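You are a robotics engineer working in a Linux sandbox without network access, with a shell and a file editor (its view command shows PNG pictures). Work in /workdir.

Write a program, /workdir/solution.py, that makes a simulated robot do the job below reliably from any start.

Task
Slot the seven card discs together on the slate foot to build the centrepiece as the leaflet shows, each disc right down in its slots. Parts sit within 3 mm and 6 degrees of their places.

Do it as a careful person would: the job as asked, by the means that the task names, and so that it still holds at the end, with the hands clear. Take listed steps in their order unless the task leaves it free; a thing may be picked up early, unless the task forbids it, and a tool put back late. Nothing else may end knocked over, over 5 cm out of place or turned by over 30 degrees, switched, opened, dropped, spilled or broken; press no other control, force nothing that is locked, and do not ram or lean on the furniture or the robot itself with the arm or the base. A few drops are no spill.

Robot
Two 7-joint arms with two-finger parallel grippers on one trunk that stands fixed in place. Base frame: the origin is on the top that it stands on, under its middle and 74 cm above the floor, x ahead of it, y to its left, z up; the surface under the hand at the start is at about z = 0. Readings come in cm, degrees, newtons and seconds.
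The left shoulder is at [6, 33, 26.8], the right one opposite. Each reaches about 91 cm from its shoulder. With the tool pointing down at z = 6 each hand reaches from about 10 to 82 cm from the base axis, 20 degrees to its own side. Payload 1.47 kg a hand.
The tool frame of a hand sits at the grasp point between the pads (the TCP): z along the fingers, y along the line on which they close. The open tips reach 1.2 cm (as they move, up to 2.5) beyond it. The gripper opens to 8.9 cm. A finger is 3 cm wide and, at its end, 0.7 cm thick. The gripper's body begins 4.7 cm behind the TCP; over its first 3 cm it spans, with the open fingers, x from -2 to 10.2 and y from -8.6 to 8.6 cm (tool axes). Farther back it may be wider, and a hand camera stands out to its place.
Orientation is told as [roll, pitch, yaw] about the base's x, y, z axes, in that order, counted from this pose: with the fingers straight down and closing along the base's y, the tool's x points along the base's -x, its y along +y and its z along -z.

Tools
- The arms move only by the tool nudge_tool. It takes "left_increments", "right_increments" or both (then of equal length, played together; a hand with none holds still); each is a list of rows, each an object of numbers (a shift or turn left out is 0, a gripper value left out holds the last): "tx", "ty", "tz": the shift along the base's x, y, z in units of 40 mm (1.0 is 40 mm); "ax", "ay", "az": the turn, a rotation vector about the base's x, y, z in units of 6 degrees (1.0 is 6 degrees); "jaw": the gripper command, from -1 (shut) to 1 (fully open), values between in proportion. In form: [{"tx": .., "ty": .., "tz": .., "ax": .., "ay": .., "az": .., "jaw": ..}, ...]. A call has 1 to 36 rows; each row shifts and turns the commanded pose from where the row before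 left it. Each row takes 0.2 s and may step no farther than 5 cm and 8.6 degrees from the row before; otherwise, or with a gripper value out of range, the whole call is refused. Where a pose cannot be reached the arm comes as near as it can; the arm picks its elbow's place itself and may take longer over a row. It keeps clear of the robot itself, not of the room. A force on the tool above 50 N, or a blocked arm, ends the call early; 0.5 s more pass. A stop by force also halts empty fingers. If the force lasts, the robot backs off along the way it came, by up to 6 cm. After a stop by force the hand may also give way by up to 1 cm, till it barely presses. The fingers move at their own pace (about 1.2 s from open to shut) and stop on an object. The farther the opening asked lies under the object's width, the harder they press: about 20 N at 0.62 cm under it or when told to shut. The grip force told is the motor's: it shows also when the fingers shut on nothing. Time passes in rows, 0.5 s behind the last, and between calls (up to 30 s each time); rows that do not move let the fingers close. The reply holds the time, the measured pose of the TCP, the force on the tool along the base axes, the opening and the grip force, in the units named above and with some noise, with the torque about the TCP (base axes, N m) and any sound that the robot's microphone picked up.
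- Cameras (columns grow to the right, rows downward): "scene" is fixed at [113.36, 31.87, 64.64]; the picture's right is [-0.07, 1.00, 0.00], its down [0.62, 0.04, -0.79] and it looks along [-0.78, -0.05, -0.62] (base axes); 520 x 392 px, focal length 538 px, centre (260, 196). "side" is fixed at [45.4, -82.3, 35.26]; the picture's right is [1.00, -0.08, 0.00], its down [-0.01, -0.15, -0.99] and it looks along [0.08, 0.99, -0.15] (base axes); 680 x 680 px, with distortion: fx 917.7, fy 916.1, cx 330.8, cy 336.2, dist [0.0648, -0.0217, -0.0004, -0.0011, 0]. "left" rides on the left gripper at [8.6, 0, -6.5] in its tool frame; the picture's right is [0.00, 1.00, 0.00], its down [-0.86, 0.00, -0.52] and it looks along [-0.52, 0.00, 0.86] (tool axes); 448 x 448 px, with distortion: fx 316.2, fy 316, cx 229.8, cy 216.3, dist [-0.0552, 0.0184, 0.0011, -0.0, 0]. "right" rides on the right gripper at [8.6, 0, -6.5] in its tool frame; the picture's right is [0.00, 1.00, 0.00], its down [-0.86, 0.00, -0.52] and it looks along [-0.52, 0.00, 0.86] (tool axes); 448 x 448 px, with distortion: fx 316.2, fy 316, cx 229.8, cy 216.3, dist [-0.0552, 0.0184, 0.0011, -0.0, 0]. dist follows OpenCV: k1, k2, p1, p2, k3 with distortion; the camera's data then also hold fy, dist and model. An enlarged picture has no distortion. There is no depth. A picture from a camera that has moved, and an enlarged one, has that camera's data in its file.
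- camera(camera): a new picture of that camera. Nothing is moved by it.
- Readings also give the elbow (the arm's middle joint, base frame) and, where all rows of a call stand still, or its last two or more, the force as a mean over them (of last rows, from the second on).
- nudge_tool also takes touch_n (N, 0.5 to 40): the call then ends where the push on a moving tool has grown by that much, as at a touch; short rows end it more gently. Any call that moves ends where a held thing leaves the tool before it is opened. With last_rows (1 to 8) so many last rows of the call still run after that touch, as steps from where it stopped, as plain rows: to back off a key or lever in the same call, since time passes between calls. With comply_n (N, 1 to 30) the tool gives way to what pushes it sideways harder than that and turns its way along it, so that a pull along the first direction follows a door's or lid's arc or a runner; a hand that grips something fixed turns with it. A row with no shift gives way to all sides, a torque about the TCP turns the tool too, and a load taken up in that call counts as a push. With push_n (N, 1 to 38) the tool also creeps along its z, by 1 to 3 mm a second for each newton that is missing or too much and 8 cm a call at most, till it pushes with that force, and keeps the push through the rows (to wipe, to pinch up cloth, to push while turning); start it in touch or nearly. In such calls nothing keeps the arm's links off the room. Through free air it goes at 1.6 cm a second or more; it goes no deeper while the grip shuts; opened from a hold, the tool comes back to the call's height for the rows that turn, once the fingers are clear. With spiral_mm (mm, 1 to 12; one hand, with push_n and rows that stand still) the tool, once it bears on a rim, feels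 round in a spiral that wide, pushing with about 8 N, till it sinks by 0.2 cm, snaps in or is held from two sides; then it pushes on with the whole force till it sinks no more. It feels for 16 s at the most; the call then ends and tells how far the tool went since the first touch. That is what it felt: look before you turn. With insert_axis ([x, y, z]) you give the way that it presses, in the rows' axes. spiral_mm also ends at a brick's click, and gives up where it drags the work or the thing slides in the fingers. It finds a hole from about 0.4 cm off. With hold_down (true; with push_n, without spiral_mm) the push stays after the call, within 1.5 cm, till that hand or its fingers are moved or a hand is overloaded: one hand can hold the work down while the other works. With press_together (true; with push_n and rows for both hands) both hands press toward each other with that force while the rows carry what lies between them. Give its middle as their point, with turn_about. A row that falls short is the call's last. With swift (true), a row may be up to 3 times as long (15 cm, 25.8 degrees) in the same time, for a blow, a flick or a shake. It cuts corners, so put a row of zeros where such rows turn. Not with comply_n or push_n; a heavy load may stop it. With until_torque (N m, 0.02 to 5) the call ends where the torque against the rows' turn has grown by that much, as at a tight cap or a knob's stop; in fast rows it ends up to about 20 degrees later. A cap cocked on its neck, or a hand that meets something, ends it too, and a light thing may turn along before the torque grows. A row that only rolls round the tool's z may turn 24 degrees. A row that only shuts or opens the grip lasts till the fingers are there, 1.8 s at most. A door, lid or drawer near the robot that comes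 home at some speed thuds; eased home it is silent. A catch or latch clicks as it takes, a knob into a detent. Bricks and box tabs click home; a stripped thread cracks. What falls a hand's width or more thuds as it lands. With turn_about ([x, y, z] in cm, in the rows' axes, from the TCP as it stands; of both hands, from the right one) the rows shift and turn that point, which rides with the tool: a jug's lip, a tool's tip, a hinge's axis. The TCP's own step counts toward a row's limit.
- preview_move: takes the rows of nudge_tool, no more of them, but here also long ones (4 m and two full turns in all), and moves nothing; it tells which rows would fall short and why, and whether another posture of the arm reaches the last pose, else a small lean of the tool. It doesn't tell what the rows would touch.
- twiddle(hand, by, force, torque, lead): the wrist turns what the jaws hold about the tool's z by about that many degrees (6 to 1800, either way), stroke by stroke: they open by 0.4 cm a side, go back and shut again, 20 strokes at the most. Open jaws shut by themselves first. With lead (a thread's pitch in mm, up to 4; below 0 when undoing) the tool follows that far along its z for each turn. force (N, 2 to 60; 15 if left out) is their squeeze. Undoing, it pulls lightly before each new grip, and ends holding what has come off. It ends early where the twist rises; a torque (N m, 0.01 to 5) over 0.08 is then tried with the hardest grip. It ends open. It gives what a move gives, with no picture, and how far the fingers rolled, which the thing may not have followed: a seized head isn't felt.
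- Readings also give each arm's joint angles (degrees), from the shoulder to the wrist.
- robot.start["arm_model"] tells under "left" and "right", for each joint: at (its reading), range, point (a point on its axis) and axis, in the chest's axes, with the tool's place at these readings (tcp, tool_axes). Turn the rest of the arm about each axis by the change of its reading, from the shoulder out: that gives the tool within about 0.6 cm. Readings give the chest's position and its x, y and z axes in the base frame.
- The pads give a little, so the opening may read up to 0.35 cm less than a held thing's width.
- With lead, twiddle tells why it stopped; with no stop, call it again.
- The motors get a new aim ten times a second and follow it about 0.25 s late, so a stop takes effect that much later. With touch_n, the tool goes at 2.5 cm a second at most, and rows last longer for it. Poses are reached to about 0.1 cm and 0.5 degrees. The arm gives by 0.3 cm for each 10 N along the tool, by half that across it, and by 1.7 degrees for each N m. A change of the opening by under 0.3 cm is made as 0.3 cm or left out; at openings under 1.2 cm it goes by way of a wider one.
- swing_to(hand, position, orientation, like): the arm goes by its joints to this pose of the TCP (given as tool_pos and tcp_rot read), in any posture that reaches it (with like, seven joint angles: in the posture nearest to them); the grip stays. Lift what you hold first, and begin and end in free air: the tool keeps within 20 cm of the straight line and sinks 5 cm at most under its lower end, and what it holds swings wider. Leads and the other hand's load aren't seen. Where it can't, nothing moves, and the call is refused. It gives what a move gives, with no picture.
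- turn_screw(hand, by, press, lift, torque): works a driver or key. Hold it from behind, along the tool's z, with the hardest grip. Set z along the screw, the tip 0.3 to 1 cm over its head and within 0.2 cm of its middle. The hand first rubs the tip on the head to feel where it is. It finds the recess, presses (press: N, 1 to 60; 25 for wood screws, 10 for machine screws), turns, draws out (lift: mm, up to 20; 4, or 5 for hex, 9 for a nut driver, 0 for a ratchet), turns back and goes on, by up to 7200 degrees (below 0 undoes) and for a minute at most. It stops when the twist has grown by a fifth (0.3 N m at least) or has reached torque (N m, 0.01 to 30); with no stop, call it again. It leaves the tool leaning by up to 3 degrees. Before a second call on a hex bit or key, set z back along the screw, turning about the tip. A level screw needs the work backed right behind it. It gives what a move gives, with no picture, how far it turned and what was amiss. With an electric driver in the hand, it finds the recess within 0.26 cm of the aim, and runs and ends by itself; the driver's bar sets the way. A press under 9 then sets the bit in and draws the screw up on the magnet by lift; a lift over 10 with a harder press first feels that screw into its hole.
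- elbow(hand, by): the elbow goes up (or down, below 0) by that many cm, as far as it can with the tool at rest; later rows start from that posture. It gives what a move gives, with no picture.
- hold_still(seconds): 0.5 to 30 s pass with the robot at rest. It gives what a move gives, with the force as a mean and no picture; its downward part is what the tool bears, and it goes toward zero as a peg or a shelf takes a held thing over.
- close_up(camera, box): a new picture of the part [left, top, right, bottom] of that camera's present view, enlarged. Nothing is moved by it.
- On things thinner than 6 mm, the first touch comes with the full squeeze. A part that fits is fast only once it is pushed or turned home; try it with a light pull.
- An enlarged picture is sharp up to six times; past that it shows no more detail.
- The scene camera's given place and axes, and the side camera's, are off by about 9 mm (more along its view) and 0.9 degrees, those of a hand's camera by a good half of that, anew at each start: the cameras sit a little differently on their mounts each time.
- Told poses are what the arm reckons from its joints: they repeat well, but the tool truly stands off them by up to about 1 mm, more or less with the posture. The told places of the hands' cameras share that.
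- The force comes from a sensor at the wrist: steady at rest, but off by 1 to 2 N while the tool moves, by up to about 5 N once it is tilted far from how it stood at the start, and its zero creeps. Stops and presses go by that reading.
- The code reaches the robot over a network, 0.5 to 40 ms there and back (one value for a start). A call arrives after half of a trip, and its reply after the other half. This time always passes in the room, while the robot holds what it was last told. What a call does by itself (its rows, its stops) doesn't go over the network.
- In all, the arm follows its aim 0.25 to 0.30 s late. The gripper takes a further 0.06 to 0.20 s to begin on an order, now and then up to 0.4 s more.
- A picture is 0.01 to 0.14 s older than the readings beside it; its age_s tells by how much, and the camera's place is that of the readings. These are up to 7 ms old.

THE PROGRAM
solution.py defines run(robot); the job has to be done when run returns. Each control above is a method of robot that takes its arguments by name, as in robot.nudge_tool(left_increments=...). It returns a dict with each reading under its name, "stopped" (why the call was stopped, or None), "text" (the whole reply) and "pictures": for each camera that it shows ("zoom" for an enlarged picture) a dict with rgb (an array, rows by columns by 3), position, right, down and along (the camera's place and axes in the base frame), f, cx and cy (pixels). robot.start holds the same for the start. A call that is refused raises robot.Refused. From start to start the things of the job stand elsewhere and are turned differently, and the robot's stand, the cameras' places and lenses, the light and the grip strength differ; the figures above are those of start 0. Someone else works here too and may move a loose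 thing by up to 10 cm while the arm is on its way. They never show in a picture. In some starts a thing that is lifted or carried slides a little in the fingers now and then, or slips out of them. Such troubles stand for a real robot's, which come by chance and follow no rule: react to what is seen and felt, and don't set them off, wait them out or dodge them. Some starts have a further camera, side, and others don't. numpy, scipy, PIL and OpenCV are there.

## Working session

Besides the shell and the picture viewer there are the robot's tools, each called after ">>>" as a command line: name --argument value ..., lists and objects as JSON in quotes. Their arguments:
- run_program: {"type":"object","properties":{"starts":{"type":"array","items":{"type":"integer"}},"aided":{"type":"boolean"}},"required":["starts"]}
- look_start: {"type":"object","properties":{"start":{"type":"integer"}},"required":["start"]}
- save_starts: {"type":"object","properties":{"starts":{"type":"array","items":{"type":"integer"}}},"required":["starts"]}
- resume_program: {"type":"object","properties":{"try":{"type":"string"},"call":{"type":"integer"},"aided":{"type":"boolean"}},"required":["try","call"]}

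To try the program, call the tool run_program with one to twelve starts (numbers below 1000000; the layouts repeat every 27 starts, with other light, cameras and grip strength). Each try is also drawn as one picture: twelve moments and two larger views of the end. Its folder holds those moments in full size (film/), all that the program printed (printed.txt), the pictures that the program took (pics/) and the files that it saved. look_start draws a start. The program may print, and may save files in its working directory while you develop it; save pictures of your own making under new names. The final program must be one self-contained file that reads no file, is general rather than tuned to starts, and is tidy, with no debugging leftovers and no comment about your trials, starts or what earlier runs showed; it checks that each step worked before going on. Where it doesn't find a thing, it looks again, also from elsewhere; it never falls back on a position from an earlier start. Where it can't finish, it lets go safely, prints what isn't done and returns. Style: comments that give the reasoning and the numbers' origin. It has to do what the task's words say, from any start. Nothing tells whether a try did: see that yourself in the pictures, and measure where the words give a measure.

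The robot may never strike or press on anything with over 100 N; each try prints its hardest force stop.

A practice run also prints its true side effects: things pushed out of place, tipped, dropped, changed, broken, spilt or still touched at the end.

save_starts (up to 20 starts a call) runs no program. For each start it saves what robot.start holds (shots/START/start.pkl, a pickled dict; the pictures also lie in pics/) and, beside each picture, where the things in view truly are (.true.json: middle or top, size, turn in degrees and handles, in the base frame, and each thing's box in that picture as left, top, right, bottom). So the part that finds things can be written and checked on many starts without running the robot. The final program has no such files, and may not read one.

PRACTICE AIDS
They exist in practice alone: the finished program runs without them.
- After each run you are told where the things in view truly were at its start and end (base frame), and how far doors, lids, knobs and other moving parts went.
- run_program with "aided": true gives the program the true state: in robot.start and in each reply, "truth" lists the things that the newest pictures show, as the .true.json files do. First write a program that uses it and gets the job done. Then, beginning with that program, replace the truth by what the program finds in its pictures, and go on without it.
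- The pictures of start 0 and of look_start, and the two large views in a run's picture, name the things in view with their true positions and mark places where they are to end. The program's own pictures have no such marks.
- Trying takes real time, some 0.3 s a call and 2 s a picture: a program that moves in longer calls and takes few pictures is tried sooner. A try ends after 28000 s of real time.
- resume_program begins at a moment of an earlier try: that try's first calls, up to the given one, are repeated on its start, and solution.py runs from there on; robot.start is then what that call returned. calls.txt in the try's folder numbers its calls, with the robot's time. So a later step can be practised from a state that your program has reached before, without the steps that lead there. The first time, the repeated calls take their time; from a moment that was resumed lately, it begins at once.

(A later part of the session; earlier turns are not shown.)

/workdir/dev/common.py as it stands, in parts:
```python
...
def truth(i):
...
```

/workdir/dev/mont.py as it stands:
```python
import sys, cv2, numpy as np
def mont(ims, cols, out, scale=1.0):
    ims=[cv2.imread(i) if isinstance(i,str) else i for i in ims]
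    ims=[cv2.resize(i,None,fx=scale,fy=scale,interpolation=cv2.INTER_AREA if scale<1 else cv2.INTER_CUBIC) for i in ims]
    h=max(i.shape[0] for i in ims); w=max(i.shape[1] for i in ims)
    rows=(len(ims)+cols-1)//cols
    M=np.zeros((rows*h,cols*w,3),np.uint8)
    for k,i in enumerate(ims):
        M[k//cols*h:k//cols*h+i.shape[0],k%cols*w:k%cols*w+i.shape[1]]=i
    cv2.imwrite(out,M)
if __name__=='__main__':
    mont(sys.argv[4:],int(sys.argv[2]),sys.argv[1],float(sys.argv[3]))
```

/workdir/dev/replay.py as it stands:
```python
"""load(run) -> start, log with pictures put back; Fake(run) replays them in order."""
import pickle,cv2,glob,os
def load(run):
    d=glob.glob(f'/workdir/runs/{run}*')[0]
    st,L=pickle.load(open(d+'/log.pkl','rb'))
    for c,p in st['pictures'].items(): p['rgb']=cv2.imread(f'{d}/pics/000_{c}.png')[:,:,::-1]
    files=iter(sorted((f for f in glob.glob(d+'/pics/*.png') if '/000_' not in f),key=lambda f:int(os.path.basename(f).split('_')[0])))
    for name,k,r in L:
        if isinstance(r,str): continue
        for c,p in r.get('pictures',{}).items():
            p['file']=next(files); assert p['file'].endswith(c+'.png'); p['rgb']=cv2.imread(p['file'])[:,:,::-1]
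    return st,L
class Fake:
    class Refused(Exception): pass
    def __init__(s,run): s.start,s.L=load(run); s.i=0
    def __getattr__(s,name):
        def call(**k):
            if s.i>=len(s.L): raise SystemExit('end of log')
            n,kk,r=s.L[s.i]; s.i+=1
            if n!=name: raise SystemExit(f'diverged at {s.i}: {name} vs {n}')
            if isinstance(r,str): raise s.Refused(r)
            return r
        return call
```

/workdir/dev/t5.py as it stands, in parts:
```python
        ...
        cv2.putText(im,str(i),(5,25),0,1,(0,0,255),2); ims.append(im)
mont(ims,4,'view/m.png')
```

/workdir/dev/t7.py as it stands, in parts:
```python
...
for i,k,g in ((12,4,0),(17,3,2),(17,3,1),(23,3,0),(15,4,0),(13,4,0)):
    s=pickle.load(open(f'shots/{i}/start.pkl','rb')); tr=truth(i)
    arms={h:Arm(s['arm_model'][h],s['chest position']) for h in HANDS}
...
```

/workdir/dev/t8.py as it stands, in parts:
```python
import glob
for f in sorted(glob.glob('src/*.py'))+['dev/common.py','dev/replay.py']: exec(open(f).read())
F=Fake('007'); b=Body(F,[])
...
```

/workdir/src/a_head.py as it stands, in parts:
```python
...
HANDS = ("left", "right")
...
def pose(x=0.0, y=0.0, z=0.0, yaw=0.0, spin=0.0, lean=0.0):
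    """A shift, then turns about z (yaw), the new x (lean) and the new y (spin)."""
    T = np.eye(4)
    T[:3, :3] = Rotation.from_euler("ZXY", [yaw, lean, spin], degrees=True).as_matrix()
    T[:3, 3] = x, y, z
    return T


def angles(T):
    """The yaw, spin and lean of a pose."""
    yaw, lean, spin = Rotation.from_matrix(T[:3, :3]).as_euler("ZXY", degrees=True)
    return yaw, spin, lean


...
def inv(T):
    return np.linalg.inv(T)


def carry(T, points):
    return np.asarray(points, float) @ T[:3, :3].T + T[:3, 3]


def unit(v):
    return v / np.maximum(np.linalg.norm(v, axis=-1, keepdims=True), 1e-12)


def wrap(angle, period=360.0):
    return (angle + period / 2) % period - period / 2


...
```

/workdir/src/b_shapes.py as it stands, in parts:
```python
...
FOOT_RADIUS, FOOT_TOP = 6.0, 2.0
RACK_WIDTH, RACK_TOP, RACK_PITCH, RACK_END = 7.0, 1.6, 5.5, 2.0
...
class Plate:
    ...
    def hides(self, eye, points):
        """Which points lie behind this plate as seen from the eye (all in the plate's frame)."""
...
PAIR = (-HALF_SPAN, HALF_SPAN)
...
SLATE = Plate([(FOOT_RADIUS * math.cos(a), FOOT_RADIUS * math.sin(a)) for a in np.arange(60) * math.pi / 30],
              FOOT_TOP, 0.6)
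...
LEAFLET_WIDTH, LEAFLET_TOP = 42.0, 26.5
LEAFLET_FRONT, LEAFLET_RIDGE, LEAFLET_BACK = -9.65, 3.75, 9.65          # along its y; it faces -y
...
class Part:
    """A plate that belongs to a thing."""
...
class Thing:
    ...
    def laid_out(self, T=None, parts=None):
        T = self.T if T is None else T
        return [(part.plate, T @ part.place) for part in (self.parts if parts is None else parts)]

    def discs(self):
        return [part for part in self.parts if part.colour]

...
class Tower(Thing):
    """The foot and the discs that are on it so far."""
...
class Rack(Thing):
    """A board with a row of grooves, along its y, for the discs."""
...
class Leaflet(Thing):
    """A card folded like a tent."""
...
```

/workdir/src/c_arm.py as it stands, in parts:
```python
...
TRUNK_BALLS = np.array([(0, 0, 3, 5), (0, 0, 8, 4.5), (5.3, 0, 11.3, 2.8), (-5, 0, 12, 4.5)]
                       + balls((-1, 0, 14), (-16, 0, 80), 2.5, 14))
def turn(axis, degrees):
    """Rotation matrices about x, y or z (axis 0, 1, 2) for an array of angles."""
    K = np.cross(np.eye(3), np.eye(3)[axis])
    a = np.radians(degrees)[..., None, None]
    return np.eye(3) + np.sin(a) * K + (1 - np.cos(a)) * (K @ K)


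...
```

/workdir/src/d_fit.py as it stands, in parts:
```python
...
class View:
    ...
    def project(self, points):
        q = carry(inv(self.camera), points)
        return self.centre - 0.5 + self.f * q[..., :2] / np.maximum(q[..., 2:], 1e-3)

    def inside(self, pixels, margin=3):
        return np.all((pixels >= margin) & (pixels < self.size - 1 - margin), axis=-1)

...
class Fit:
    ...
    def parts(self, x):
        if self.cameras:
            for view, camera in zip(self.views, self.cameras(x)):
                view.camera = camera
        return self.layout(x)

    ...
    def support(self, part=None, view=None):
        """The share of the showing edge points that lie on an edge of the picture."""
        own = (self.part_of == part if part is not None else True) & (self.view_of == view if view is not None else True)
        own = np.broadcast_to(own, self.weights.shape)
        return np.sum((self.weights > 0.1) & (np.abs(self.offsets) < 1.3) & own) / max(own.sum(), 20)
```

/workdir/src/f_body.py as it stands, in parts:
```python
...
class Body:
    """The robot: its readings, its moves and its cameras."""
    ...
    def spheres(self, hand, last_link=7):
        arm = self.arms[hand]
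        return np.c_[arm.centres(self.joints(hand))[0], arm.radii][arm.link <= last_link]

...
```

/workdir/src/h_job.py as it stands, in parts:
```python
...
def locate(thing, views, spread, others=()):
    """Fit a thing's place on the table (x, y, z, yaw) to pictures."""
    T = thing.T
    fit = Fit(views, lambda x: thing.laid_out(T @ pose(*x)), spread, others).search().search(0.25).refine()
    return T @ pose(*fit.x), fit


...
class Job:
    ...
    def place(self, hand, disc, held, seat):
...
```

```bash
cd /workdir && cat > src/g_find.py <<'E'


# ---------------------------------------------------------------- finding things by their colours

# Each material's ln(red / green), ln(green / blue) and ln(green), with their scatter, over many
# cameras and lights.
PAINTS = {"table": ((-0.26, -0.07, 4.6), (0.10, 0.08, 0.5)),
          "wood": ((0.22, 0.26, 4.6), (0.09, 0.12, 0.45)),
          "slate": ((-0.02, -0.09, 4.2), (0.07, 0.08, 0.4)),
          "brass": ((0.19, 0.75, 3.7), (0.10, 0.25, 0.7)),
          "paper": ((0.00, -0.01, 5.1), (0.06, 0.06, 0.35)),
          "pink": ((0.30, 0.03, 4.7), (0.09, 0.08, 0.45)),
          "grey": ((0.02, 0.01, 4.9), (0.07, 0.08, 0.45)),
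          "green": ((-0.25, 0.25, 4.9), (0.09, 0.10, 0.45)),
          "gold": ((0.20, 0.45, 4.8), (0.09, 0.15, 0.45))}
CARDS = ("pink", "grey", "green", "gold")


def tint(rgb):
    red, green, blue = np.moveaxis(np.log(np.asarray(rgb, np.float32) + 4), -1, 0)
    return np.stack([red - green, green - blue, green], axis=-1)


def unlikeness(tints, paint):
    middle, scatter = PAINTS[paint]
    return np.sum(((tints - middle) / scatter) ** 2, axis=-1)


class Glance:
    """A whole picture, sorted by material, with the robot blanked out."""

    def __init__(self, view, spheres):
        self.view = view
        tints = tint(cv2.GaussianBlur(view.rgb, (0, 0), 0.8))
        like = {paint: 1 / (1 + (unlikeness(tints, paint) / 7) ** 3) for paint in PAINTS}
        table = like["table"] / (like["table"] + np.maximum(like["slate"], 0.3))
        is_a = {paint: like[paint] / (like[paint] + np.maximum(like["table"], 0.3)) for paint in PAINTS}
        card = np.max([is_a[paint] for paint in CARDS], 0)
        dark = np.clip(3 * (cv2.blur(tints[..., 2], (61, 61)) - tints[..., 2]), 0, 1) * (1 - table)
        # What each kind of spot gains or loses by what is seen there.  Bare table round a thing
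        # proves nothing by itself, so it gains little.
        self.gains = {"table": 1.3 * table - 0.8,
                      "board": 2 * is_a["wood"] + 0.8 * card * (1 - is_a["wood"]) - table - 0.6,
                      "card": np.maximum(card, is_a["wood"]) - table - 0.4,
                      "slate": 1.5 * np.maximum(is_a["slate"], is_a["brass"]) - table - 0.5,
                      "brass": 4 * cv2.dilate(is_a["brass"], np.ones((3, 3))) - table - 1,
                      "paper": 1.5 * is_a["paper"] * (1 - dark) - 2 * table - 0.7,
                      "print": 3 * dark - 2 * table - 1}
        self.open = np.zeros(view.rgb.shape[:2], np.uint8)
        self.open[1:-1, 1:-1] = 1
        depths = carry(inv(view.camera), spheres[:, :3])[:, 2]
        for pixel, depth, radius in zip(view.project(spheres[:, :3]), depths, spheres[:, 3]):
            if depth > radius + 1:
                cv2.circle(self.open, np.rint(pixel).astype(int), round(view.f * radius / depth), 0, -1)
        for plate, T in view.in_front:
            cv2.fillConvexPoly(self.open, cv2.convexHull(np.rint(view.project(carry(T, plate.points))).astype(np.int32)), 0)
        self.gains = {kind: (gain * self.open).astype(np.float32) for kind, gain in self.gains.items()}

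    def score(self, spots, places):
        """How well a thing's spots fit this picture, for each of the places (x, y, yaw)."""
        view, total = self.view, np.zeros(len(places), np.float32)
        eye, axes = view.camera[:3, 3], view.camera[:3, :3].astype(np.float32)
        turns = turn(2, places[:, 2]).astype(np.float32)
        away = (np.c_[places[:, :2], 0 * places[:, 0]] - eye).astype(np.float32)
        away_own = np.einsum("nji,nj->ni", turns, away)
        origin, to_camera = away @ axes, np.einsum("ji,njk->nik", axes, turns)
        for kind, point, normal in spots:
            q = origin + to_camera @ point
            pixels = (view.centre + view.f * q[:, :2] / np.maximum(q[:, 2:], 1e-3)).clip(0, view.size - 1).astype(int)
            facing = -(away_own + point) @ normal / np.maximum(q[:, 2], 1e-3)
            total += self.gains[kind][pixels[:, 1], pixels[:, 0]] * np.clip(4 * facing - 0.3, 0, 1)
        # A near picture counts for more than a far one.
        return total / len(spots) * np.minimum(view.f / np.linalg.norm(away, axis=1) / 6, 2)


def spots_of(thing):
    """Sample spots on and round a thing: (kind, point, the side from which it shows)."""
    up, spots = (0, 0, 1), []
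    ring = turn(2, np.arange(15, 360, 30))[:, :, 0]
    if isinstance(thing, Leaflet):
        def panel(foot, x, s):
            slope = np.array([0, LEAFLET_RIDGE - foot, LEAFLET_TOP])
            return (x, foot, 0) + s * unit(slope), (0, np.sign(foot) * slope[2], abs(slope[1]))

        spots += [("paper", *panel(LEAFLET_FRONT, x, s)) for x in (-20, -7, 7, 20) for s in (1, 13.5, 28.5)]
        spots += [("paper", *panel(LEAFLET_FRONT, x, 6.3)) for x in (-9, 4.5, 19.5)]
        spots += [("paper", *panel(LEAFLET_BACK, x, s)) for x in (-20, 0, 20) for s in (4, 25)]
        # The dark round plan at the lower right, and the foot drawn at the upper left.
        spots += [("print", *panel(LEAFLET_FRONT, 12.5 + 3.5 * x, 6.3 + 3.5 * s)) for x, s, _ in ring[::2]]
        spots += [("print", *panel(LEAFLET_FRONT, x, 18)) for x in (-17, -13)]
        spots += [("table", (x, LEAFLET_FRONT - 2, 0), (0, -1, 0.6)) for x in range(-20, 21, 8)]
        spots += [("table", (x, y, 0), (x, 0, 12)) for x in (-23.5, 23.5) for y in (-8, -2, 6)]
        spots += [("table", (x, LEAFLET_BACK + 2.5, 0), (0, 1, 0.3)) for x in (-16, 0, 16)]
    elif isinstance(thing, Rack):
        end = thing.length / 2
        spots += [("board", (x, y, RACK_TOP), up) for x in (-2.9, 0, 2.9) for y in np.linspace(0.7 - end, end - 0.7, 7)]
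        spots += [("table", (x, y, 0), (x, 0, 2)) for x in (-5, 5) for y in np.linspace(1 - end, end - 1, 5)]
        spots += [("table", (x, side * (end + 1.8), 0), (0, side, 0.6)) for x in (-2.5, 0, 2.5) for side in (-1, 1)]
    else:
        spots += [("slate", (5.2 * x, 5.2 * y, FOOT_TOP), (x, y, 1 if thing.discs() else 4)) for x, y, _ in ring]
        spots += [("table", (7.6 * x, 7.6 * y, 0), (x, y, 1)) for x, y, _ in ring]
        if len(thing.discs()) < 3:
            spots += [("brass", (x, y, FOOT_TOP + 1.5), up) for x in (-2.7, 0, 2.7) for y in PAIR]
    for disc, x, side in itertools.product(thing.discs(), (-2.2, 2.2), (-1, 1)):
        spots.append(("card", carry(disc.place, (x, 0, 1.2)), side * disc.place[:3, 1]))
    return [(kind, np.float32(point), np.float32(unit(np.array(side, float)))) for kind, point, side in spots]


def likeliest(thing, glances, places, count=1):
    """The best (score, pose) of a thing among the places (x, y, yaw), each polished, none close to another."""
    spots = spots_of(thing)

    def scores(some):
        return sum(glance.score(spots, some) for glance in glances)

    found, rough = [], scores(places)
    while len(found) < count and len(places):
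        starts = places[np.argsort(-rough)[:5]]
        for step in (1.0, 0.5):
            starts = (starts[:, None] + np.array(list(itertools.product((-1, 0, 1), repeat=3))) * (step, step, 5 * step)).reshape(-1, 3)
            fine = scores(starts)
            starts = starts[np.argsort(-fine)[:5]]
        found.append((fine.max(), pose(*starts[0, :2], 0, starts[0, 2])))
        far = np.hypot(*(places[:, :2] - starts[0, :2]).T) > 8
        places, rough = places[far], rough[far]
    return sorted(found, key=lambda entry: -entry[0])


def places_in(low, high, step, yaws):
    return np.stack(np.meshgrid(np.arange(low[0], high[0], step), np.arange(low[1], high[1], step), yaws), -1).reshape(-1, 3)
E
cat > dev/t9.py <<'E'
import glob
for f in sorted(glob.glob('src/*.py'))+['dev/common.py','dev/replay.py']: exec(open(f).read())
class R: pass
ims=[]
for i in map(int,sys.argv[1:]) if sys.argv[1:] else range(40):
    r=R(); r.start=pickle.load(open(f'shots/{i}/start.pkl','rb')); tr=truth(i); b=Body(r,[])
    sp=np.vstack([TRUNK_BALLS]+[b.spheres(h) for h in HANDS]); t0=time.time()
    G=[Glance(b.lenses[c],sp) for c in os.environ.get('CAMS','scene').split(',')]
    line=f'{i:2d}'; im=b.lenses['scene'].rgb[:,:,::-1].copy()
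    for k,t in (('foot',Tower()),(3,Rack(3)),(4,Rack(4)),('leaflet',Leaflet())):
        P=places_in((-40,-75),(85,75),2.0 if k=='leaflet' else 1.5,np.arange(0,360,10) if k=='leaflet' else np.arange(0,180,30 if k=='foot' else 15))
        c=likeliest(t,G,P,2); line+=f' | {str(k)[0]} {c[0][0]:.2f} {c[1][0]:5.2f}'
        if k in tr:
            d=np.linalg.norm((c[0][1]-tr[k])[:2,3]); a=wrap(angles(c[0][1])[0]-angles(tr[k])[0],360 if k=='leaflet' else 180)
            line+=f' d{d:4.1f} a{a:4.0f}'+('!!' if d>3.5 else '  ')
        else: line+=' '*14
        for pl,T in t.laid_out(c[0][1]):
            for p in b.lenses['scene'].project(carry(T,pl.points[::6])): cv2.circle(im,tuple(np.rint(p).astype(int)),0,{'foot':(0,0,255),3:(0,255,255),4:(255,0,255),'leaflet':(255,0,0)}[k],1)
    print(line,round(time.time()-t0,1)); cv2.putText(im,str(i),(5,25),0,1,(0,0,255),2); ims.append(im)
mont(ims[:12],4,'view/m.png',0.85)
E
python3 dev/t9.py
```

```text
 0 | f 0.64  0.53 d28.9 a -20!! | 3 0.41  0.34 d38.6 a -79!! | 4 0.38  0.33 d35.5 a -50!! | l 0.10  0.07 d65.9 a 168!! 2.0
 1 | f 0.19  0.18 d62.3 a  39!! | 3 0.18  0.17 d37.3 a -24!! | 4 0.19  0.16               | l 0.07  0.05 d 1.9 a  -1   2.0
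 2 | f 0.48  0.47 d33.0 a  32!! | 3 0.44  0.43 d33.2 a -47!! | 4 0.43  0.41 d41.2 a -22!! | l 0.04  0.04 d46.5 a  52!! 1.9
 3 | f 0.64  0.64 d28.6 a -68!! | 3 0.46  0.43 d 3.0 a   0   | 4 0.38  0.37 d44.2 a -72!! | l 0.14  0.10 d 2.5 a  -4   2.2
 4 | f 0.68  0.56 d24.0 a  12!! | 3 0.47  0.43 d38.2 a -40!! | 4 0.43  0.38 d32.0 a  84!! | l 0.10  0.06 d60.9 a 170!! 2.1
 5 | f 0.67  0.62 d33.0 a -71!! | 3 0.44  0.40 d44.6 a  58!! | 4 0.39  0.36 d40.7 a -90!! | l 0.02  0.02 d52.6 a -78!! 1.9
 6 | f 0.49  0.47 d 2.5 a   4   | 3 0.43  0.37 d36.1 a -41!! | 4 0.36  0.33 d30.9 a  74!! | l 0.06  0.05 d101.8 a  66!! 2.0
 7 | f 0.46  0.40 d29.1 a -84!! | 3 0.44  0.27 d37.4 a  -4!! | 4 0.38  0.16 d 3.0 a  -2   | l 0.09  0.07 d66.2 a -78!! 2.0
 8 | f 0.57  0.55 d27.8 a  20!! | 3 0.38  0.35 d41.3 a  78!! | 4 0.31  0.29 d 1.8 a   2   | l 0.04  0.02 d38.0 a -42!! 2.0
 9 | f 0.64  0.63 d 2.4 a  -4   | 3 0.51  0.50 d 2.0 a  -4   | 4 0.43  0.42 d29.7 a -76!! | l 0.25  0.11 d 2.7 a  -4   1.9
10 | f 0.45  0.40 d47.4 a -44!! | 3 0.39  0.29               | 4 0.34  0.27 d 0.1 a  -2   | l 0.06  0.04 d82.1 a-109!! 2.0
11 | f 0.59  0.56 d 1.3 a  -1   | 3 0.47  0.44 d35.2 a -67!! | 4 0.43  0.42 d39.5 a -28!! | l 0.20  0.11 d 2.8 a   4   1.9
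12 | f 0.38  0.35 d30.3 a  44!! | 3 0.37  0.32 d 2.2 a   0   | 4 0.31  0.18 d 2.9 a   4   | l 0.16  0.13 d79.2 a 152!! 2.1
13 | f 0.55  0.46 d42.5 a  -6!! | 3 0.42  0.30 d41.4 a  -4!! | 4 0.36  0.18 d 0.9 a   4   | l 0.16  0.12 d67.4 a 146!! 2.3
14 | f 0.48  0.46 d41.0 a -28!! | 3 0.43  0.31               | 4 0.41  0.17 d 1.8 a  -2   | l 0.10  0.08 d68.6 a 168!! 2.4
15 | f 0.42  0.37 d41.6 a  60!! | 3 0.35  0.31 d46.0 a  -6!! | 4 0.34  0.26 d 2.1 a  -0   | l 0.15  0.12 d76.3 a  96!! 2.2
16 | f 0.58  0.52 d29.4 a  14!! | 3 0.43  0.38               | 4 0.38  0.34 d37.4 a  76!! | l 0.14  0.12 d72.4 a 173!! 2.1
17 | f 0.47  0.45 d37.1 a -18!! | 3 0.36  0.25 d38.3 a  29!! | 4 0.34  0.19               | l 0.13  0.12               2.1
18 | f 0.42  0.41 d45.4 a -84!! | 3 0.34  0.23 d38.4 a  26!! | 4 0.29  0.13               | l 0.08  0.05 d73.5 a  30!! 2.7
19 | f 0.23  0.22 d55.8 a -82!! | 3 0.23  0.20 d45.7 a  30!! | 4 0.24  0.19               | l 0.06  0.05 d58.5 a 174!! 2.5
20 | f 0.43  0.38 d60.3 a -81!! | 3 0.34  0.29 d33.0 a  -6!! | 4 0.31  0.27 d 0.9 a   0   | l 0.09  0.09 d70.5 a -48!! 2.4
21 | f 0.59  0.52 d38.7 a  66!! | 3 0.49  0.36 d41.8 a  -6!! | 4 0.43  0.20 d 1.3 a  -1   | l 0.06  0.06 d79.0 a -89!! 2.7
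22 | f 0.40  0.39 d41.7 a  78!! | 3 0.40  0.36 d38.6 a -16!! | 4 0.37  0.34 d45.4 a -31!! | l 0.04  0.03 d92.6 a 122!! 2.4
23 | f 0.22  0.20 d18.6 a -84!! | 3 0.46  0.30 d33.6 a   2!! | 4 0.46  0.11 d 2.3 a  -2   | l 0.01  0.01 d70.3 a  88!! 2.1
24 | f 0.47  0.42 d49.9 a  84!! | 3 0.36  0.34 d39.0 a  16!! | 4 0.31  0.30               | l 0.12  0.12 d67.8 a -54!! 2.4
25 | f 0.53  0.47 d41.0 a -82!! | 3 0.46  0.33 d40.2 a -28!! | 4 0.40  0.25 d 1.3 a   0   | l 0.10  0.09 d79.8 a 106!! 2.5
26 | f 0.52  0.44 d48.6 a -13!! | 3 0.40  0.30 d49.6 a  22!! | 4 0.35  0.28               | l 0.13  0.08 d 0.4 a  -2   2.3
27 | f 0.61  0.56 d31.1 a -74!! | 3 0.45  0.38 d45.3 a  56!! | 4 0.42  0.34 d36.7 a  84!! | l 0.04  0.02 d123.5 a  98!! 2.8
28 | f 0.26  0.23 d52.4 a  42!! | 3 0.24  0.22 d35.6 a -24!! | 4 0.21  0.19               | l 0.05  0.05 d57.4 a-178!! 2.3
29 | f 0.50  0.47 d47.1 a   2!! | 3 0.35  0.32 d56.8 a  40!! | 4 0.31  0.29 d36.4 a  66!! | l 0.07  0.06 d114.6 a-140!! 2.6
30 | f 0.55  0.51 d29.2 a -37!! | 3 0.44  0.42 d32.4 a -40!! | 4 0.41  0.37 d47.5 a -75!! | l 0.16  0.06 d49.8 a -99!! 2.2
31 | f 0.56  0.51 d24.5 a -18!! | 3 0.50  0.47 d36.3 a -38!! | 4 0.47  0.41 d32.7 a -54!! | l 0.09  0.06 d57.4 a-174!! 2.2
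32 | f 0.49  0.43 d43.8 a  17!! | 3 0.42  0.32 d42.8 a -30!! | 4 0.38  0.27 d 1.3 a   0   | l 0.07  0.04 d29.6 a-170!! 2.2
33 | f 0.63  0.62 d37.5 a  16!! | 3 0.41  0.40 d 2.4 a   2   | 4 0.38  0.33 d 2.0 a  -0   | l 0.13  0.08 d 4.0 a  -1!! 2.1
34 | f 0.42  0.38 d30.1 a -24!! | 3 0.39  0.29 d35.7 a  -4!! | 4 0.34  0.17 d 0.6 a  -2   | l 0.16  0.14 d69.8 a 155!! 2.3
35 | f 0.51  0.47 d28.3 a  14!! | 3 0.43  0.39 d31.9 a -90!! | 4 0.41  0.35 d38.4 a -74!! | l 0.09  0.06 d52.0 a -92!! 2.2
36 | f 0.41  0.38 d51.3 a  88!! | 3 0.29  0.20 d35.3 a  12!! | 4 0.26  0.12 d 4.3 a  -2!! | l 0.06  0.06 d107.6 a  -4!! 2.2
37 | f 0.31  0.31 d31.6 a  27!! | 3 0.35  0.31               | 4 0.30  0.28 d51.1 a  66!! | l 0.06  0.05 d90.0 a 121!! 2.4
38 | f 0.67  0.62 d28.4 a -36!! | 3 0.45  0.39 d38.5 a -30!! | 4 0.41  0.34 d 2.5 a   2   | l 0.06  0.05 d92.2 a 102!! 2.3
39 | f 0.54  0.46 d42.8 a -16!! | 3 0.46  0.32 d45.6 a  12!! | 4 0.39  0.30 d 0.4 a  -1   | l 0.11  0.10 d77.8 a 142!! 2.2
```

```bash
cd /workdir && cat > dev/t10.py <<'E'
import glob
for f in sorted(glob.glob('src/*.py'))+['dev/common.py','dev/replay.py']: exec(open(f).read())
class R: pass
ims=[]
for i in map(int,sys.argv[1:]):
    r=R(); r.start=pickle.load(open(f'shots/{i}/start.pkl','rb')); tr=truth(i); b=Body(r,[])
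    sp=np.vstack([TRUNK_BALLS]+[b.spheres(h) for h in HANDS])
    G=Glance(b.lenses['scene'],sp); ims.append(G.view.rgb[:,:,::-1].copy())
    for k in ('table','board','slate','paper'):
        g=G.gains[k]; ims.append(np.clip(np.dstack([-g,0*g+0.15,g])*255,0,255).astype(np.uint8))
mont(ims,5,'view/m.png',0.7)
E
python3 dev/t10.py 0 1 13 23
```

```text
(no output)
```

View /workdir/view/m.png

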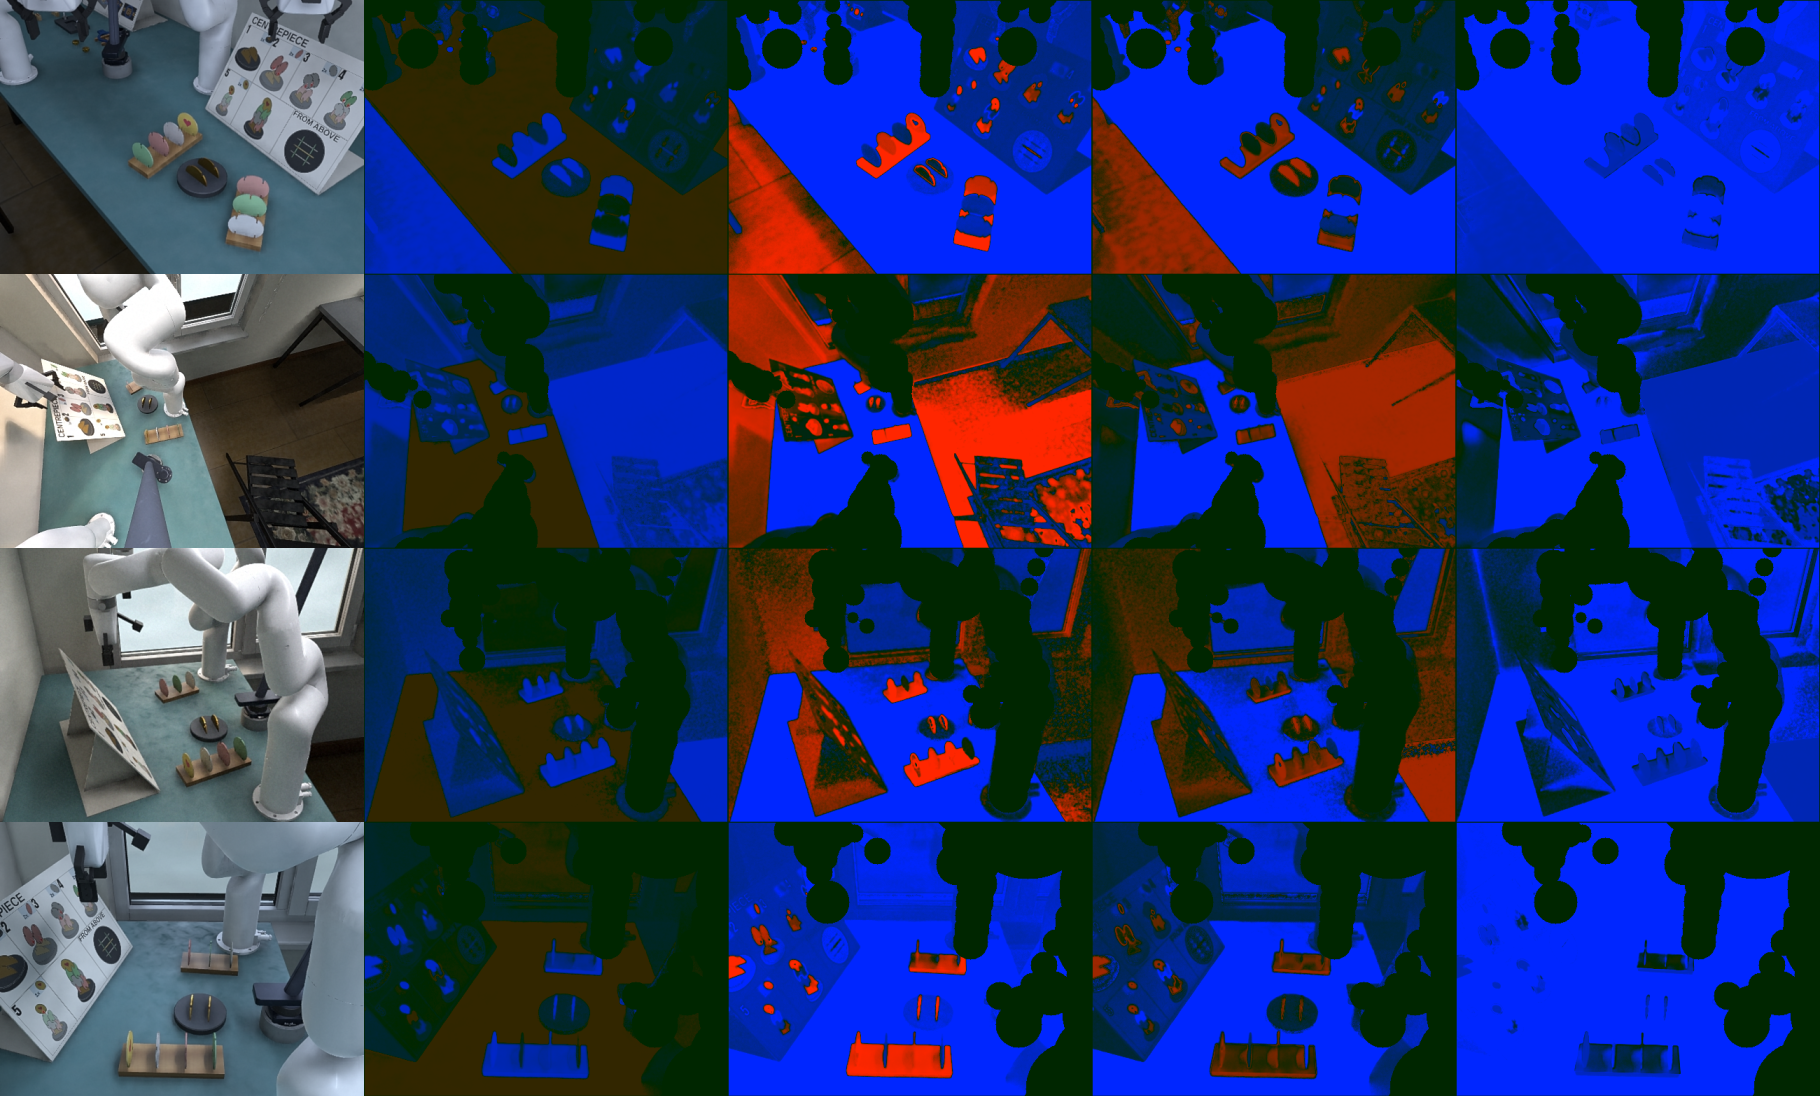

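```bash
cd /workdir && cat > dev/t11.py <<'E'
import glob
for f in sorted(glob.glob('src/*.py'))+['dev/common.py','dev/replay.py']: exec(open(f).read())
class R: pass
import collections
S=collections.defaultdict(list); refs=[]
for i in range(40):
    r=R(); r.start=pickle.load(open(f'shots/{i}/start.pkl','rb')); tr=truth(i); b=Body(r,[])
    sp=np.vstack([TRUNK_BALLS]+[b.spheres(h) for h in HANDS])
    v=b.lenses['scene']; G=Glance(v,sp); tt=tint(cv2.GaussianBlur(v.rgb,(0,0),0.8)); o=G.open>0
    a=tt[o]; a=a[a[:,2]>3.5]; key=a[:,0]-0.6*a[:,1]; top=a[key<np.percentile(key,20)]; ref=np.median(top,0); refs.append(ref)
    def take(name,pts):
        px=v.project(pts); px=np.rint(px[v.inside(px)]).astype(int); px=px[o[px[:,1],px[:,0]]]
        if len(px): S[name].append((i,tt[px[:,1],px[:,0]],ref))
    def vis(T,pts,parts):
        w=carry(T,pts); ok=np.ones(len(w),bool)
        for pl,P in parts: ok&=~pl.hides(carry(inv(P),v.camera[:3,3]),carry(inv(P),w))
        return w[ok]
    t=Tower(); t.T=tr['foot']; t.parts.append(Part(SLATE,pose(z=1,lean=90))); T,f=locate(t,[v],(3.5,3.5,.01,6))
    ring=turn(2,np.arange(0,360,10))[:,:,0]
    if f.support()>0.5:
        take('slate',vis(T,ring*4.8+[0,0,2.05],t.laid_out(T))); take('table',vis(T,np.vstack([ring*8,ring*11]),t.laid_out(T)))
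        for s in (-1,1):
            if abs((v.camera[:3,3]-T[:3,3])@T[:3,1])>30: take('brass',vis(T,np.array([(x,y+s*.15,z) for x in (-1,0,1) for y in PAIR for z in (3.2,4.2)]),t.laid_out(T)))
    for k,cs in ((3,("grey","green","pink")),(4,("green","pink","grey","gold"))):
        if k not in tr: continue
        t=Rack(k); t.T=tr[k]; T,f=locate(t,[v],(3.5,3.5,.01,4))
        if f.support()<0.5: continue
        take('wood',vis(T,np.array([(x,y,1.65) for x in (-2.5,0,2.5) for y in np.linspace(-t.length/2+1,t.length/2-1,12)]),t.laid_out(T)))
        if abs((v.camera[:3,3]-T[:3,3])@T[:3,1])>30:
          for g,c in zip(t.grooves,cs): take(c,vis(T@g,np.array([(x,s*.15,z) for x,z in ((-2,.5),(2,.5),(-1,2.2),(1,2.2),(-1.6,1.3),(1.6,1.3)) for s in (-1,1)]),t.laid_out(T)))
    if 'leaflet' in tr and (v.camera[:3,3]-tr['leaflet'][:3,3])@tr['leaflet'][:3,:3]@[0,-.89,.45]>20:
        take('paper',carry(tr['leaflet'],[(x,-9.65+13.4*s/29.7,26.5*s/29.7) for x in np.arange(-18,19,2) for s in np.arange(3,28,2)]))
refs=np.array(refs); print('ref',np.median(refs,0),refs.std(0),refs.min(0),refs.max(0))
mad=lambda a:1.48*np.median(np.abs(a-np.median(a,0)),0)
for k,L in S.items():
    raw=np.vstack([a for _,a,_ in L]); bal=np.vstack([a-r for _,a,r in L])
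    print(f'{k:6s}',len(L),np.median(raw,0),mad(raw),'bal',np.median(bal,0),mad(bal),np.percentile(bal,[5,95],axis=0).T.ravel())
E
python3 dev/t11.py
```

```text
ref [-0.294 -0.073  4.644] [0.05  0.039 0.145] [-0.4   -0.164  4.357] [-0.223  0.     4.984]
slate  40 [-0.03  -0.104  4.29 ] [0.044 0.048 0.218] bal [ 0.27  -0.038 -0.378] [0.034 0.018 0.153] [ 0.221  0.32  -0.064  0.055 -0.602 -0.022]
table  40 [-0.256 -0.074  4.691] [0.07  0.043 0.191] bal [ 0.027 -0.004  0.044] [0.024 0.013 0.138] [-0.005  0.148 -0.024  0.043 -0.203  0.317]
brass  25 [0.194 0.782 3.611] [0.062 0.131 0.256] bal [ 0.5    0.856 -0.962] [0.053 0.123 0.162] [ 0.401  0.571  0.577  1.024 -1.398 -0.639]
wood   67 [0.204 0.234 4.625] [0.062 0.113 0.235] bal [ 0.498  0.31  -0.019] [0.083 0.112 0.211] [ 0.353  0.589  0.12   0.428 -0.42   0.368]
grey   46 [0.015 0.    4.89 ] [0.062 0.075 0.315] bal [0.318 0.049 0.258] [0.034 0.04  0.251] [ 0.225  0.379  0.008  0.229 -0.256  0.605]
green  46 [-0.254  0.236  4.718] [0.071 0.058 0.382] bal [0.043 0.291 0.122] [0.042 0.037 0.306] [-0.007  0.109  0.247  0.395 -0.374  0.557]
pink   46 [0.288 0.027 4.543] [0.044 0.058 0.298] bal [ 0.601  0.092 -0.091] [0.028 0.024 0.268] [ 0.51   0.641  0.046  0.158 -0.464  0.317]
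gold   21 [0.127 0.523 4.82 ] [0.037 0.07  0.208] bal [0.447 0.589 0.2  ] [0.05 0.06 0.19] [ 0.356  0.539  0.474  0.662 -0.124  0.569]
paper  39 [ 0.    -0.015  5.081] [0.044 0.047 0.343] bal [0.307 0.056 0.456] [0.046 0.018 0.292] [ 0.223  0.434 -0.008  0.213 -0.675  0.711]
```

```bash
cd /workdir && python3 - <<'E'
s=open('src/g_find.py').read()
a=s.index("# Each material's"); b=s.index('CARDS =')
s=s[:a]+'''# Each material's ln(red / green), ln(green / blue) and ln(green), less those of the teal table top
# in the same picture, and their scatter; measured over many cameras and lights.
PAINTS = {"table": ((0.04, 0.00, 0.0), (0.05, 0.035, 0.4)),
          "wood": ((0.49, 0.29, 0.0), (0.08, 0.10, 0.25)),
          "slate": ((0.27, -0.03, -0.35), (0.04, 0.03, 0.22)),
          "brass": ((0.48, 0.75, -0.7), (0.08, 0.18, 0.5)),
          "paper": ((0.31, 0.06, 0.4), (0.05, 0.04, 0.3)),
          "pink": ((0.60, 0.09, -0.1), (0.05, 0.05, 0.3)),
          "grey": ((0.32, 0.06, 0.25), (0.05, 0.06, 0.3)),
          "green": ((0.05, 0.30, 0.1), (0.05, 0.06, 0.3)),
          "gold": ((0.45, 0.58, 0.2), (0.06, 0.08, 0.3))}
'''+s[b:]
a=s.index("class Glance"); b=s.index("    def score(")
s=s[:a]+'''def table_tint(tints):
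    """The tint of the table: that of the most teal fifth of the pixels that are not nearly black."""
    tints = tints[tints[:, 2] >= min(3.5, np.median(tints[:, 2]))]
    redness = tints[:, 0] - 0.6 * tints[:, 1]
    # The limits are the table's under the strongest colour casts, in case little of it shows.
    return np.clip(np.median(tints[redness <= np.percentile(redness, 20)], 0), (-0.45, -0.22, 4.0), (-0.17, 0.06, 5.2))


class Glance:
    """A whole picture, sorted by material, with the robot blanked out."""

    def __init__(self, view, spheres):
        self.view = view
        self.open = np.zeros(view.rgb.shape[:2], np.uint8)
        self.open[1:-1, 1:-1] = 1
        depths = carry(inv(view.camera), spheres[:, :3])[:, 2]
        for pixel, depth, radius in zip(view.project(spheres[:, :3]), depths, spheres[:, 3]):
            if depth > radius + 1:
                cv2.circle(self.open, np.rint(pixel).astype(int), round(view.f * radius / depth), 0, -1)
        for plate, T in view.in_front:
            outline = cv2.convexHull(np.rint(view.project(carry(T, plate.points))).astype(np.int32))
            cv2.fillConvexPoly(self.open, outline, 0)
        tints = tint(cv2.GaussianBlur(view.rgb, (0, 0), 0.8))
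        self.balance = table_tint(tints[self.open > 0] if self.open.any() else tints[0])
        like = {paint: 1 / (1 + (unlikeness(tints - self.balance, paint) / 9) ** 3) for paint in PAINTS}
        table, wood = like["table"], like["wood"]
        card = np.max([like[paint] for paint in CARDS], 0)
        dark = np.clip(3 * (cv2.blur(tints[..., 2], (61, 61)) - tints[..., 2]), 0, 1) * like["paper"].max() * (1 - table)
        # The brown floor passes for wood or brass, but lies outside the table's outline.
        self.bare = cv2.erode((table > 0.7).astype(np.uint8) * self.open, np.ones((5, 5)))
        top = np.zeros_like(self.bare)
        if self.bare.any():
            cv2.fillConvexPoly(top, cv2.convexHull(cv2.findNonZero(self.bare)), 1)
        top = cv2.dilate(top, np.ones((9, 9)))
        # What each kind of spot gains or loses by what is seen there.  Bare table round a thing
        # proves little by itself, so it gains little.
        gains = {"table": 1.3 * table - 0.8,
                 "board": top * np.maximum(2 * wood, 0.9 * card) - table - 0.6,
                 "card": 1.2 * np.maximum(card, wood) - table - 0.5,
                 "slate": 2 * top * np.maximum(like["slate"], like["brass"] / 2) - table - 0.7,
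                 "brass": 3 * top * cv2.dilate(like["brass"], np.ones((5, 5))) - table - 1,
                 "paper": 1.5 * like["paper"] * (1 - dark) - 2 * table - 0.6,
                 "print": 3 * dark - 2 * table - 1}
        self.gains = {kind: (gain * self.open).astype(np.float32) for kind, gain in gains.items()}

'''+s[b:]
s=s.replace(' * like["paper"].max()','')
open('src/g_find.py','w').write(s)
s=open('dev/t9.py').read()
s=s.replace("(3,Rack(3)),(4,Rack(4))","(4,Rack(4)),(3,Rack(3))").replace("        c=likeliest","        if k==3: P=P[np.hypot(*(P[:,:2]-c[0][1][:2,3]).T)>10]\n        c=likeliest")
open('dev/t9.py','w').write(s)
E
python3 dev/t9.py
```

```text
 0 | f 0.98  0.17 d 1.5 a -12   | 4 0.55  0.36 d 1.5 a  -0   | 3 0.54  0.25 d 0.2 a  -1   | l 0.57  0.33 d 2.8 a  -5   2.5
 1 | f 0.33  0.05 d 0.7 a -16   | 4 0.27  0.12               | 3 0.12  0.11 d36.8 a -14!! | l 0.24  0.13 d 1.5 a  -1   2.7
 2 | f 0.89  0.21 d 2.9 a  -2   | 4 0.51  0.34 d 2.0 a   3   | 3 0.62  0.24 d 2.5 a  -2   | l 0.54  0.29 d 3.9 a  -0!! 2.1
 3 | f 0.84  0.23 d 2.6 a  -2   | 4 0.45  0.28 d 3.9 a  -2!! | 3 0.61  0.28 d 3.0 a   0   | l 0.53  0.38 d 2.7 a  -1   2.5
 4 | f 1.02  0.16 d 1.3 a -11   | 4 0.56  0.51 d 1.6 a   9   | 3 0.69  0.26 d 1.1 a  -0   | l 0.55  0.29 d 1.9 a  -2   2.1
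 5 | f 0.88  0.22 d 1.7 a -74   | 4 0.54  0.37 d 3.2 a   0   | 3 0.52  0.26 d 1.3 a   3   | l 0.56  0.35 d 0.3 a   0   2.6
 6 | f 0.97  0.14 d 2.0 a   2   | 4 0.53  0.28 d 1.6 a   2   | 3 0.63  0.25 d 1.7 a   2   | l 0.58  0.31 d 1.6 a  -1   2.2
 7 | f 0.74  0.21 d 3.2 a -74   | 4 0.54  0.22 d 3.0 a   1   | 3 0.44  0.13 d 3.5 a   2!! | l 0.28  0.27 d22.0 a -22!! 2.4
 8 | f 0.93  0.13 d 1.2 a   7   | 4 0.49  0.34 d 1.8 a  -1   | 3 0.62  0.24 d 1.1 a   0   | l 0.52  0.40 d 1.6 a   2   2.2
 9 | f 0.97  0.20 d 0.9 a  -7   | 4 0.58  0.33 d 2.8 a  -2   | 3 0.70  0.26 d 2.0 a  -6   | l 0.61  0.39 d 1.5 a   1   2.3
10 | f 0.72  0.04 d 0.6 a  -4   | 4 0.53  0.19 d 0.1 a   1   | 3 0.40  0.16               | l 0.21  0.18 d24.0 a -24!! 2.1
11 | f 0.98  0.15 d 1.6 a  -6   | 4 0.56  0.43 d 1.1 a   7   | 3 0.63  0.27 d 1.2 a   0   | l 0.58  0.36 d 2.8 a   4   2.0
12 | f 0.74  0.12 d 2.3 a   4   | 4 0.43  0.23 d 3.1 a  -4   | 3 0.50  0.17 d 2.6 a   0   | l 0.48  0.18 d 1.6 a   0   2.0
13 | f 0.61  0.06 d 1.3 a   2   | 4 0.52  0.23 d 0.4 a   1   | 3 0.37  0.18 d 1.9 a   1   | l 0.23  0.17 d67.4 a 146!! 2.4
14 | f 0.60  0.03 d 1.7 a   2   | 4 0.53  0.18 d 1.8 a  -2   | 3 0.41  0.14               | l 0.29  0.13 d 0.7 a   4   2.1
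15 | f 0.78  0.06 d 2.4 a   8   | 4 0.51  0.23 d 2.7 a   2   | 3 0.44  0.07 d 3.3 a  -0   | l 0.20  0.20 d73.7 a  96!! 2.4
16 | f 0.91  0.14 d 1.0 a -18   | 4 0.48  0.36 d 0.9 a  -2   | 3 0.62  0.25               | l 0.53  0.36 d 1.6 a   3   2.2
17 | f 0.66  0.16 d 1.0 a  72   | 4 0.48  0.18               | 3 0.32  0.18 d 1.7 a  -5   | l 0.30  0.20               2.3
18 | f 0.53  0.21 d 6.2 a   0!! | 4 0.40  0.19               | 3 0.21  0.20 d 6.4 a  -2!! | l 0.33  0.22 d 5.0 a   0!! 2.2
19 | f 0.45  0.09 d 2.0 a   2   | 4 0.34  0.15               | 3 0.15  0.14 d40.9 a -78!! | l 0.31  0.20 d 2.5 a   1   2.2
20 | f 0.64  0.11 d 1.6 a  -0   | 4 0.46  0.23 d 1.4 a   2   | 3 0.40  0.20 d 1.1 a   4   | l 0.41  0.23 d 0.9 a  -0   2.3
21 | f 0.91  0.24 d 2.4 a -11   | 4 0.50  0.27 d 2.0 a  -1   | 3 0.42  0.25 d 2.5 a   2   | l 0.54  0.24 d 1.0 a  -2   2.2
22 | f 0.96  0.30 d 2.2 a   2   | 4 0.54  0.33 d 3.3 a   2   | 3 0.68  0.24 d 3.2 a   4   | l 0.56  0.33 d 2.7 a   0   2.4
23 | f 0.90  0.09 d 2.4 a   1   | 4 0.72  0.30 d 2.7 a  -2   | 3 0.52  0.29 d 2.8 a   0   | l 0.50  0.33 d 3.2 a   1   2.4
24 | f 0.59  0.09 d 1.2 a   4   | 4 0.42  0.20               | 3 0.24  0.20 d 1.6 a   0   | l 0.39  0.20 d 1.5 a  -1   2.1
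25 | f 0.76  0.08 d 0.6 a -14   | 4 0.61  0.32 d 0.3 a   0   | 3 0.44  0.17 d 0.2 a  -1   | l 0.42  0.24 d 2.1 a  -1   2.2
26 | f 0.53  0.22 d 2.9 a  -6   | 4 0.33  0.26               | 3 0.32  0.27 d 3.5 a  -0   | l 0.49  0.31 d 0.4 a  -2   2.1
27 | f 0.99  0.16 d 1.2 a -74   | 4 0.53  0.38 d 2.1 a   2   | 3 0.57  0.26 d 0.8 a   1   | l 0.54  0.32 d 0.9 a   0   2.2
28 | f 0.53  0.10 d 1.3 a   9   | 4 0.36  0.16               | 3 0.23  0.16 d 0.9 a   1   | l 0.32  0.17 d 0.4 a  -1   2.3
29 | f 0.62  0.17 d 1.2 a  68   | 4 0.43  0.20 d 1.3 a  -2   | 3 0.40  0.19 d 1.3 a   3   | l 0.26  0.21 d 2.2 a  -0   2.2
30 | f 0.94  0.19 d 2.3 a  -5   | 4 0.44  0.28 d 3.6 a   0!! | 3 0.65  0.24 d 2.4 a   3   | l 0.54  0.30 d 1.9 a  -1   2.4
31 | f 0.99  0.08 d 2.4 a  -8   | 4 0.55  0.51 d 3.0 a  -1   | 3 0.70  0.26 d 1.3 a   2   | l 0.61  0.26 d 2.3 a  -2   2.0
32 | f 0.84  0.07 d 0.6 a  -6   | 4 0.53  0.20 d 0.8 a   0   | 3 0.35  0.22 d 0.3 a  -2   | l 0.49  0.27 d 2.1 a   0   2.1
33 | f 0.84  0.13 d 4.6 a -14!! | 4 0.53  0.46 d 2.0 a  -0   | 3 0.58  0.36 d 2.4 a   2   | l 0.50  0.38 d 4.0 a   2!! 2.5
34 | f 0.69  0.10 d 1.1 a  -8   | 4 0.49  0.18 d 1.0 a  -2   | 3 0.39  0.16 d 1.2 a  -4   | l 0.35  0.23 d 0.9 a   0   2.2
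35 | f 0.97  0.15 d 0.7 a  10   | 4 0.49  0.35 d 2.4 a  -1   | 3 0.64  0.25 d 1.0 a  -2   | l 0.50  0.36 d 2.2 a   0   2.3
36 | f 0.44  0.09 d 5.2 a   3!! | 4 0.36  0.16 d 4.4 a  -2!! | 3 0.26  0.12 d 5.8 a  -4!! | l 0.12  0.10 d44.6 a  -9!! 2.4
37 | f 0.77  0.14 d 2.6 a  -8   | 4 0.43  0.26 d 3.2 a  -2   | 3 0.53  0.19               | l 0.48  0.22 d 1.6 a   1   2.1
38 | f 0.97  0.17 d 0.9 a -14   | 4 0.59  0.51 d 1.0 a  -0   | 3 0.54  0.37 d 0.6 a  -2   | l 0.59  0.38 d 0.9 a   2   2.3
39 | f 0.78  0.19 d 1.0 a  -0   | 4 0.49  0.29 d 0.4 a  -1   | 3 0.43  0.25 d 1.0 a   0   | l 0.20  0.18 d66.5 a -25!! 2.1
```

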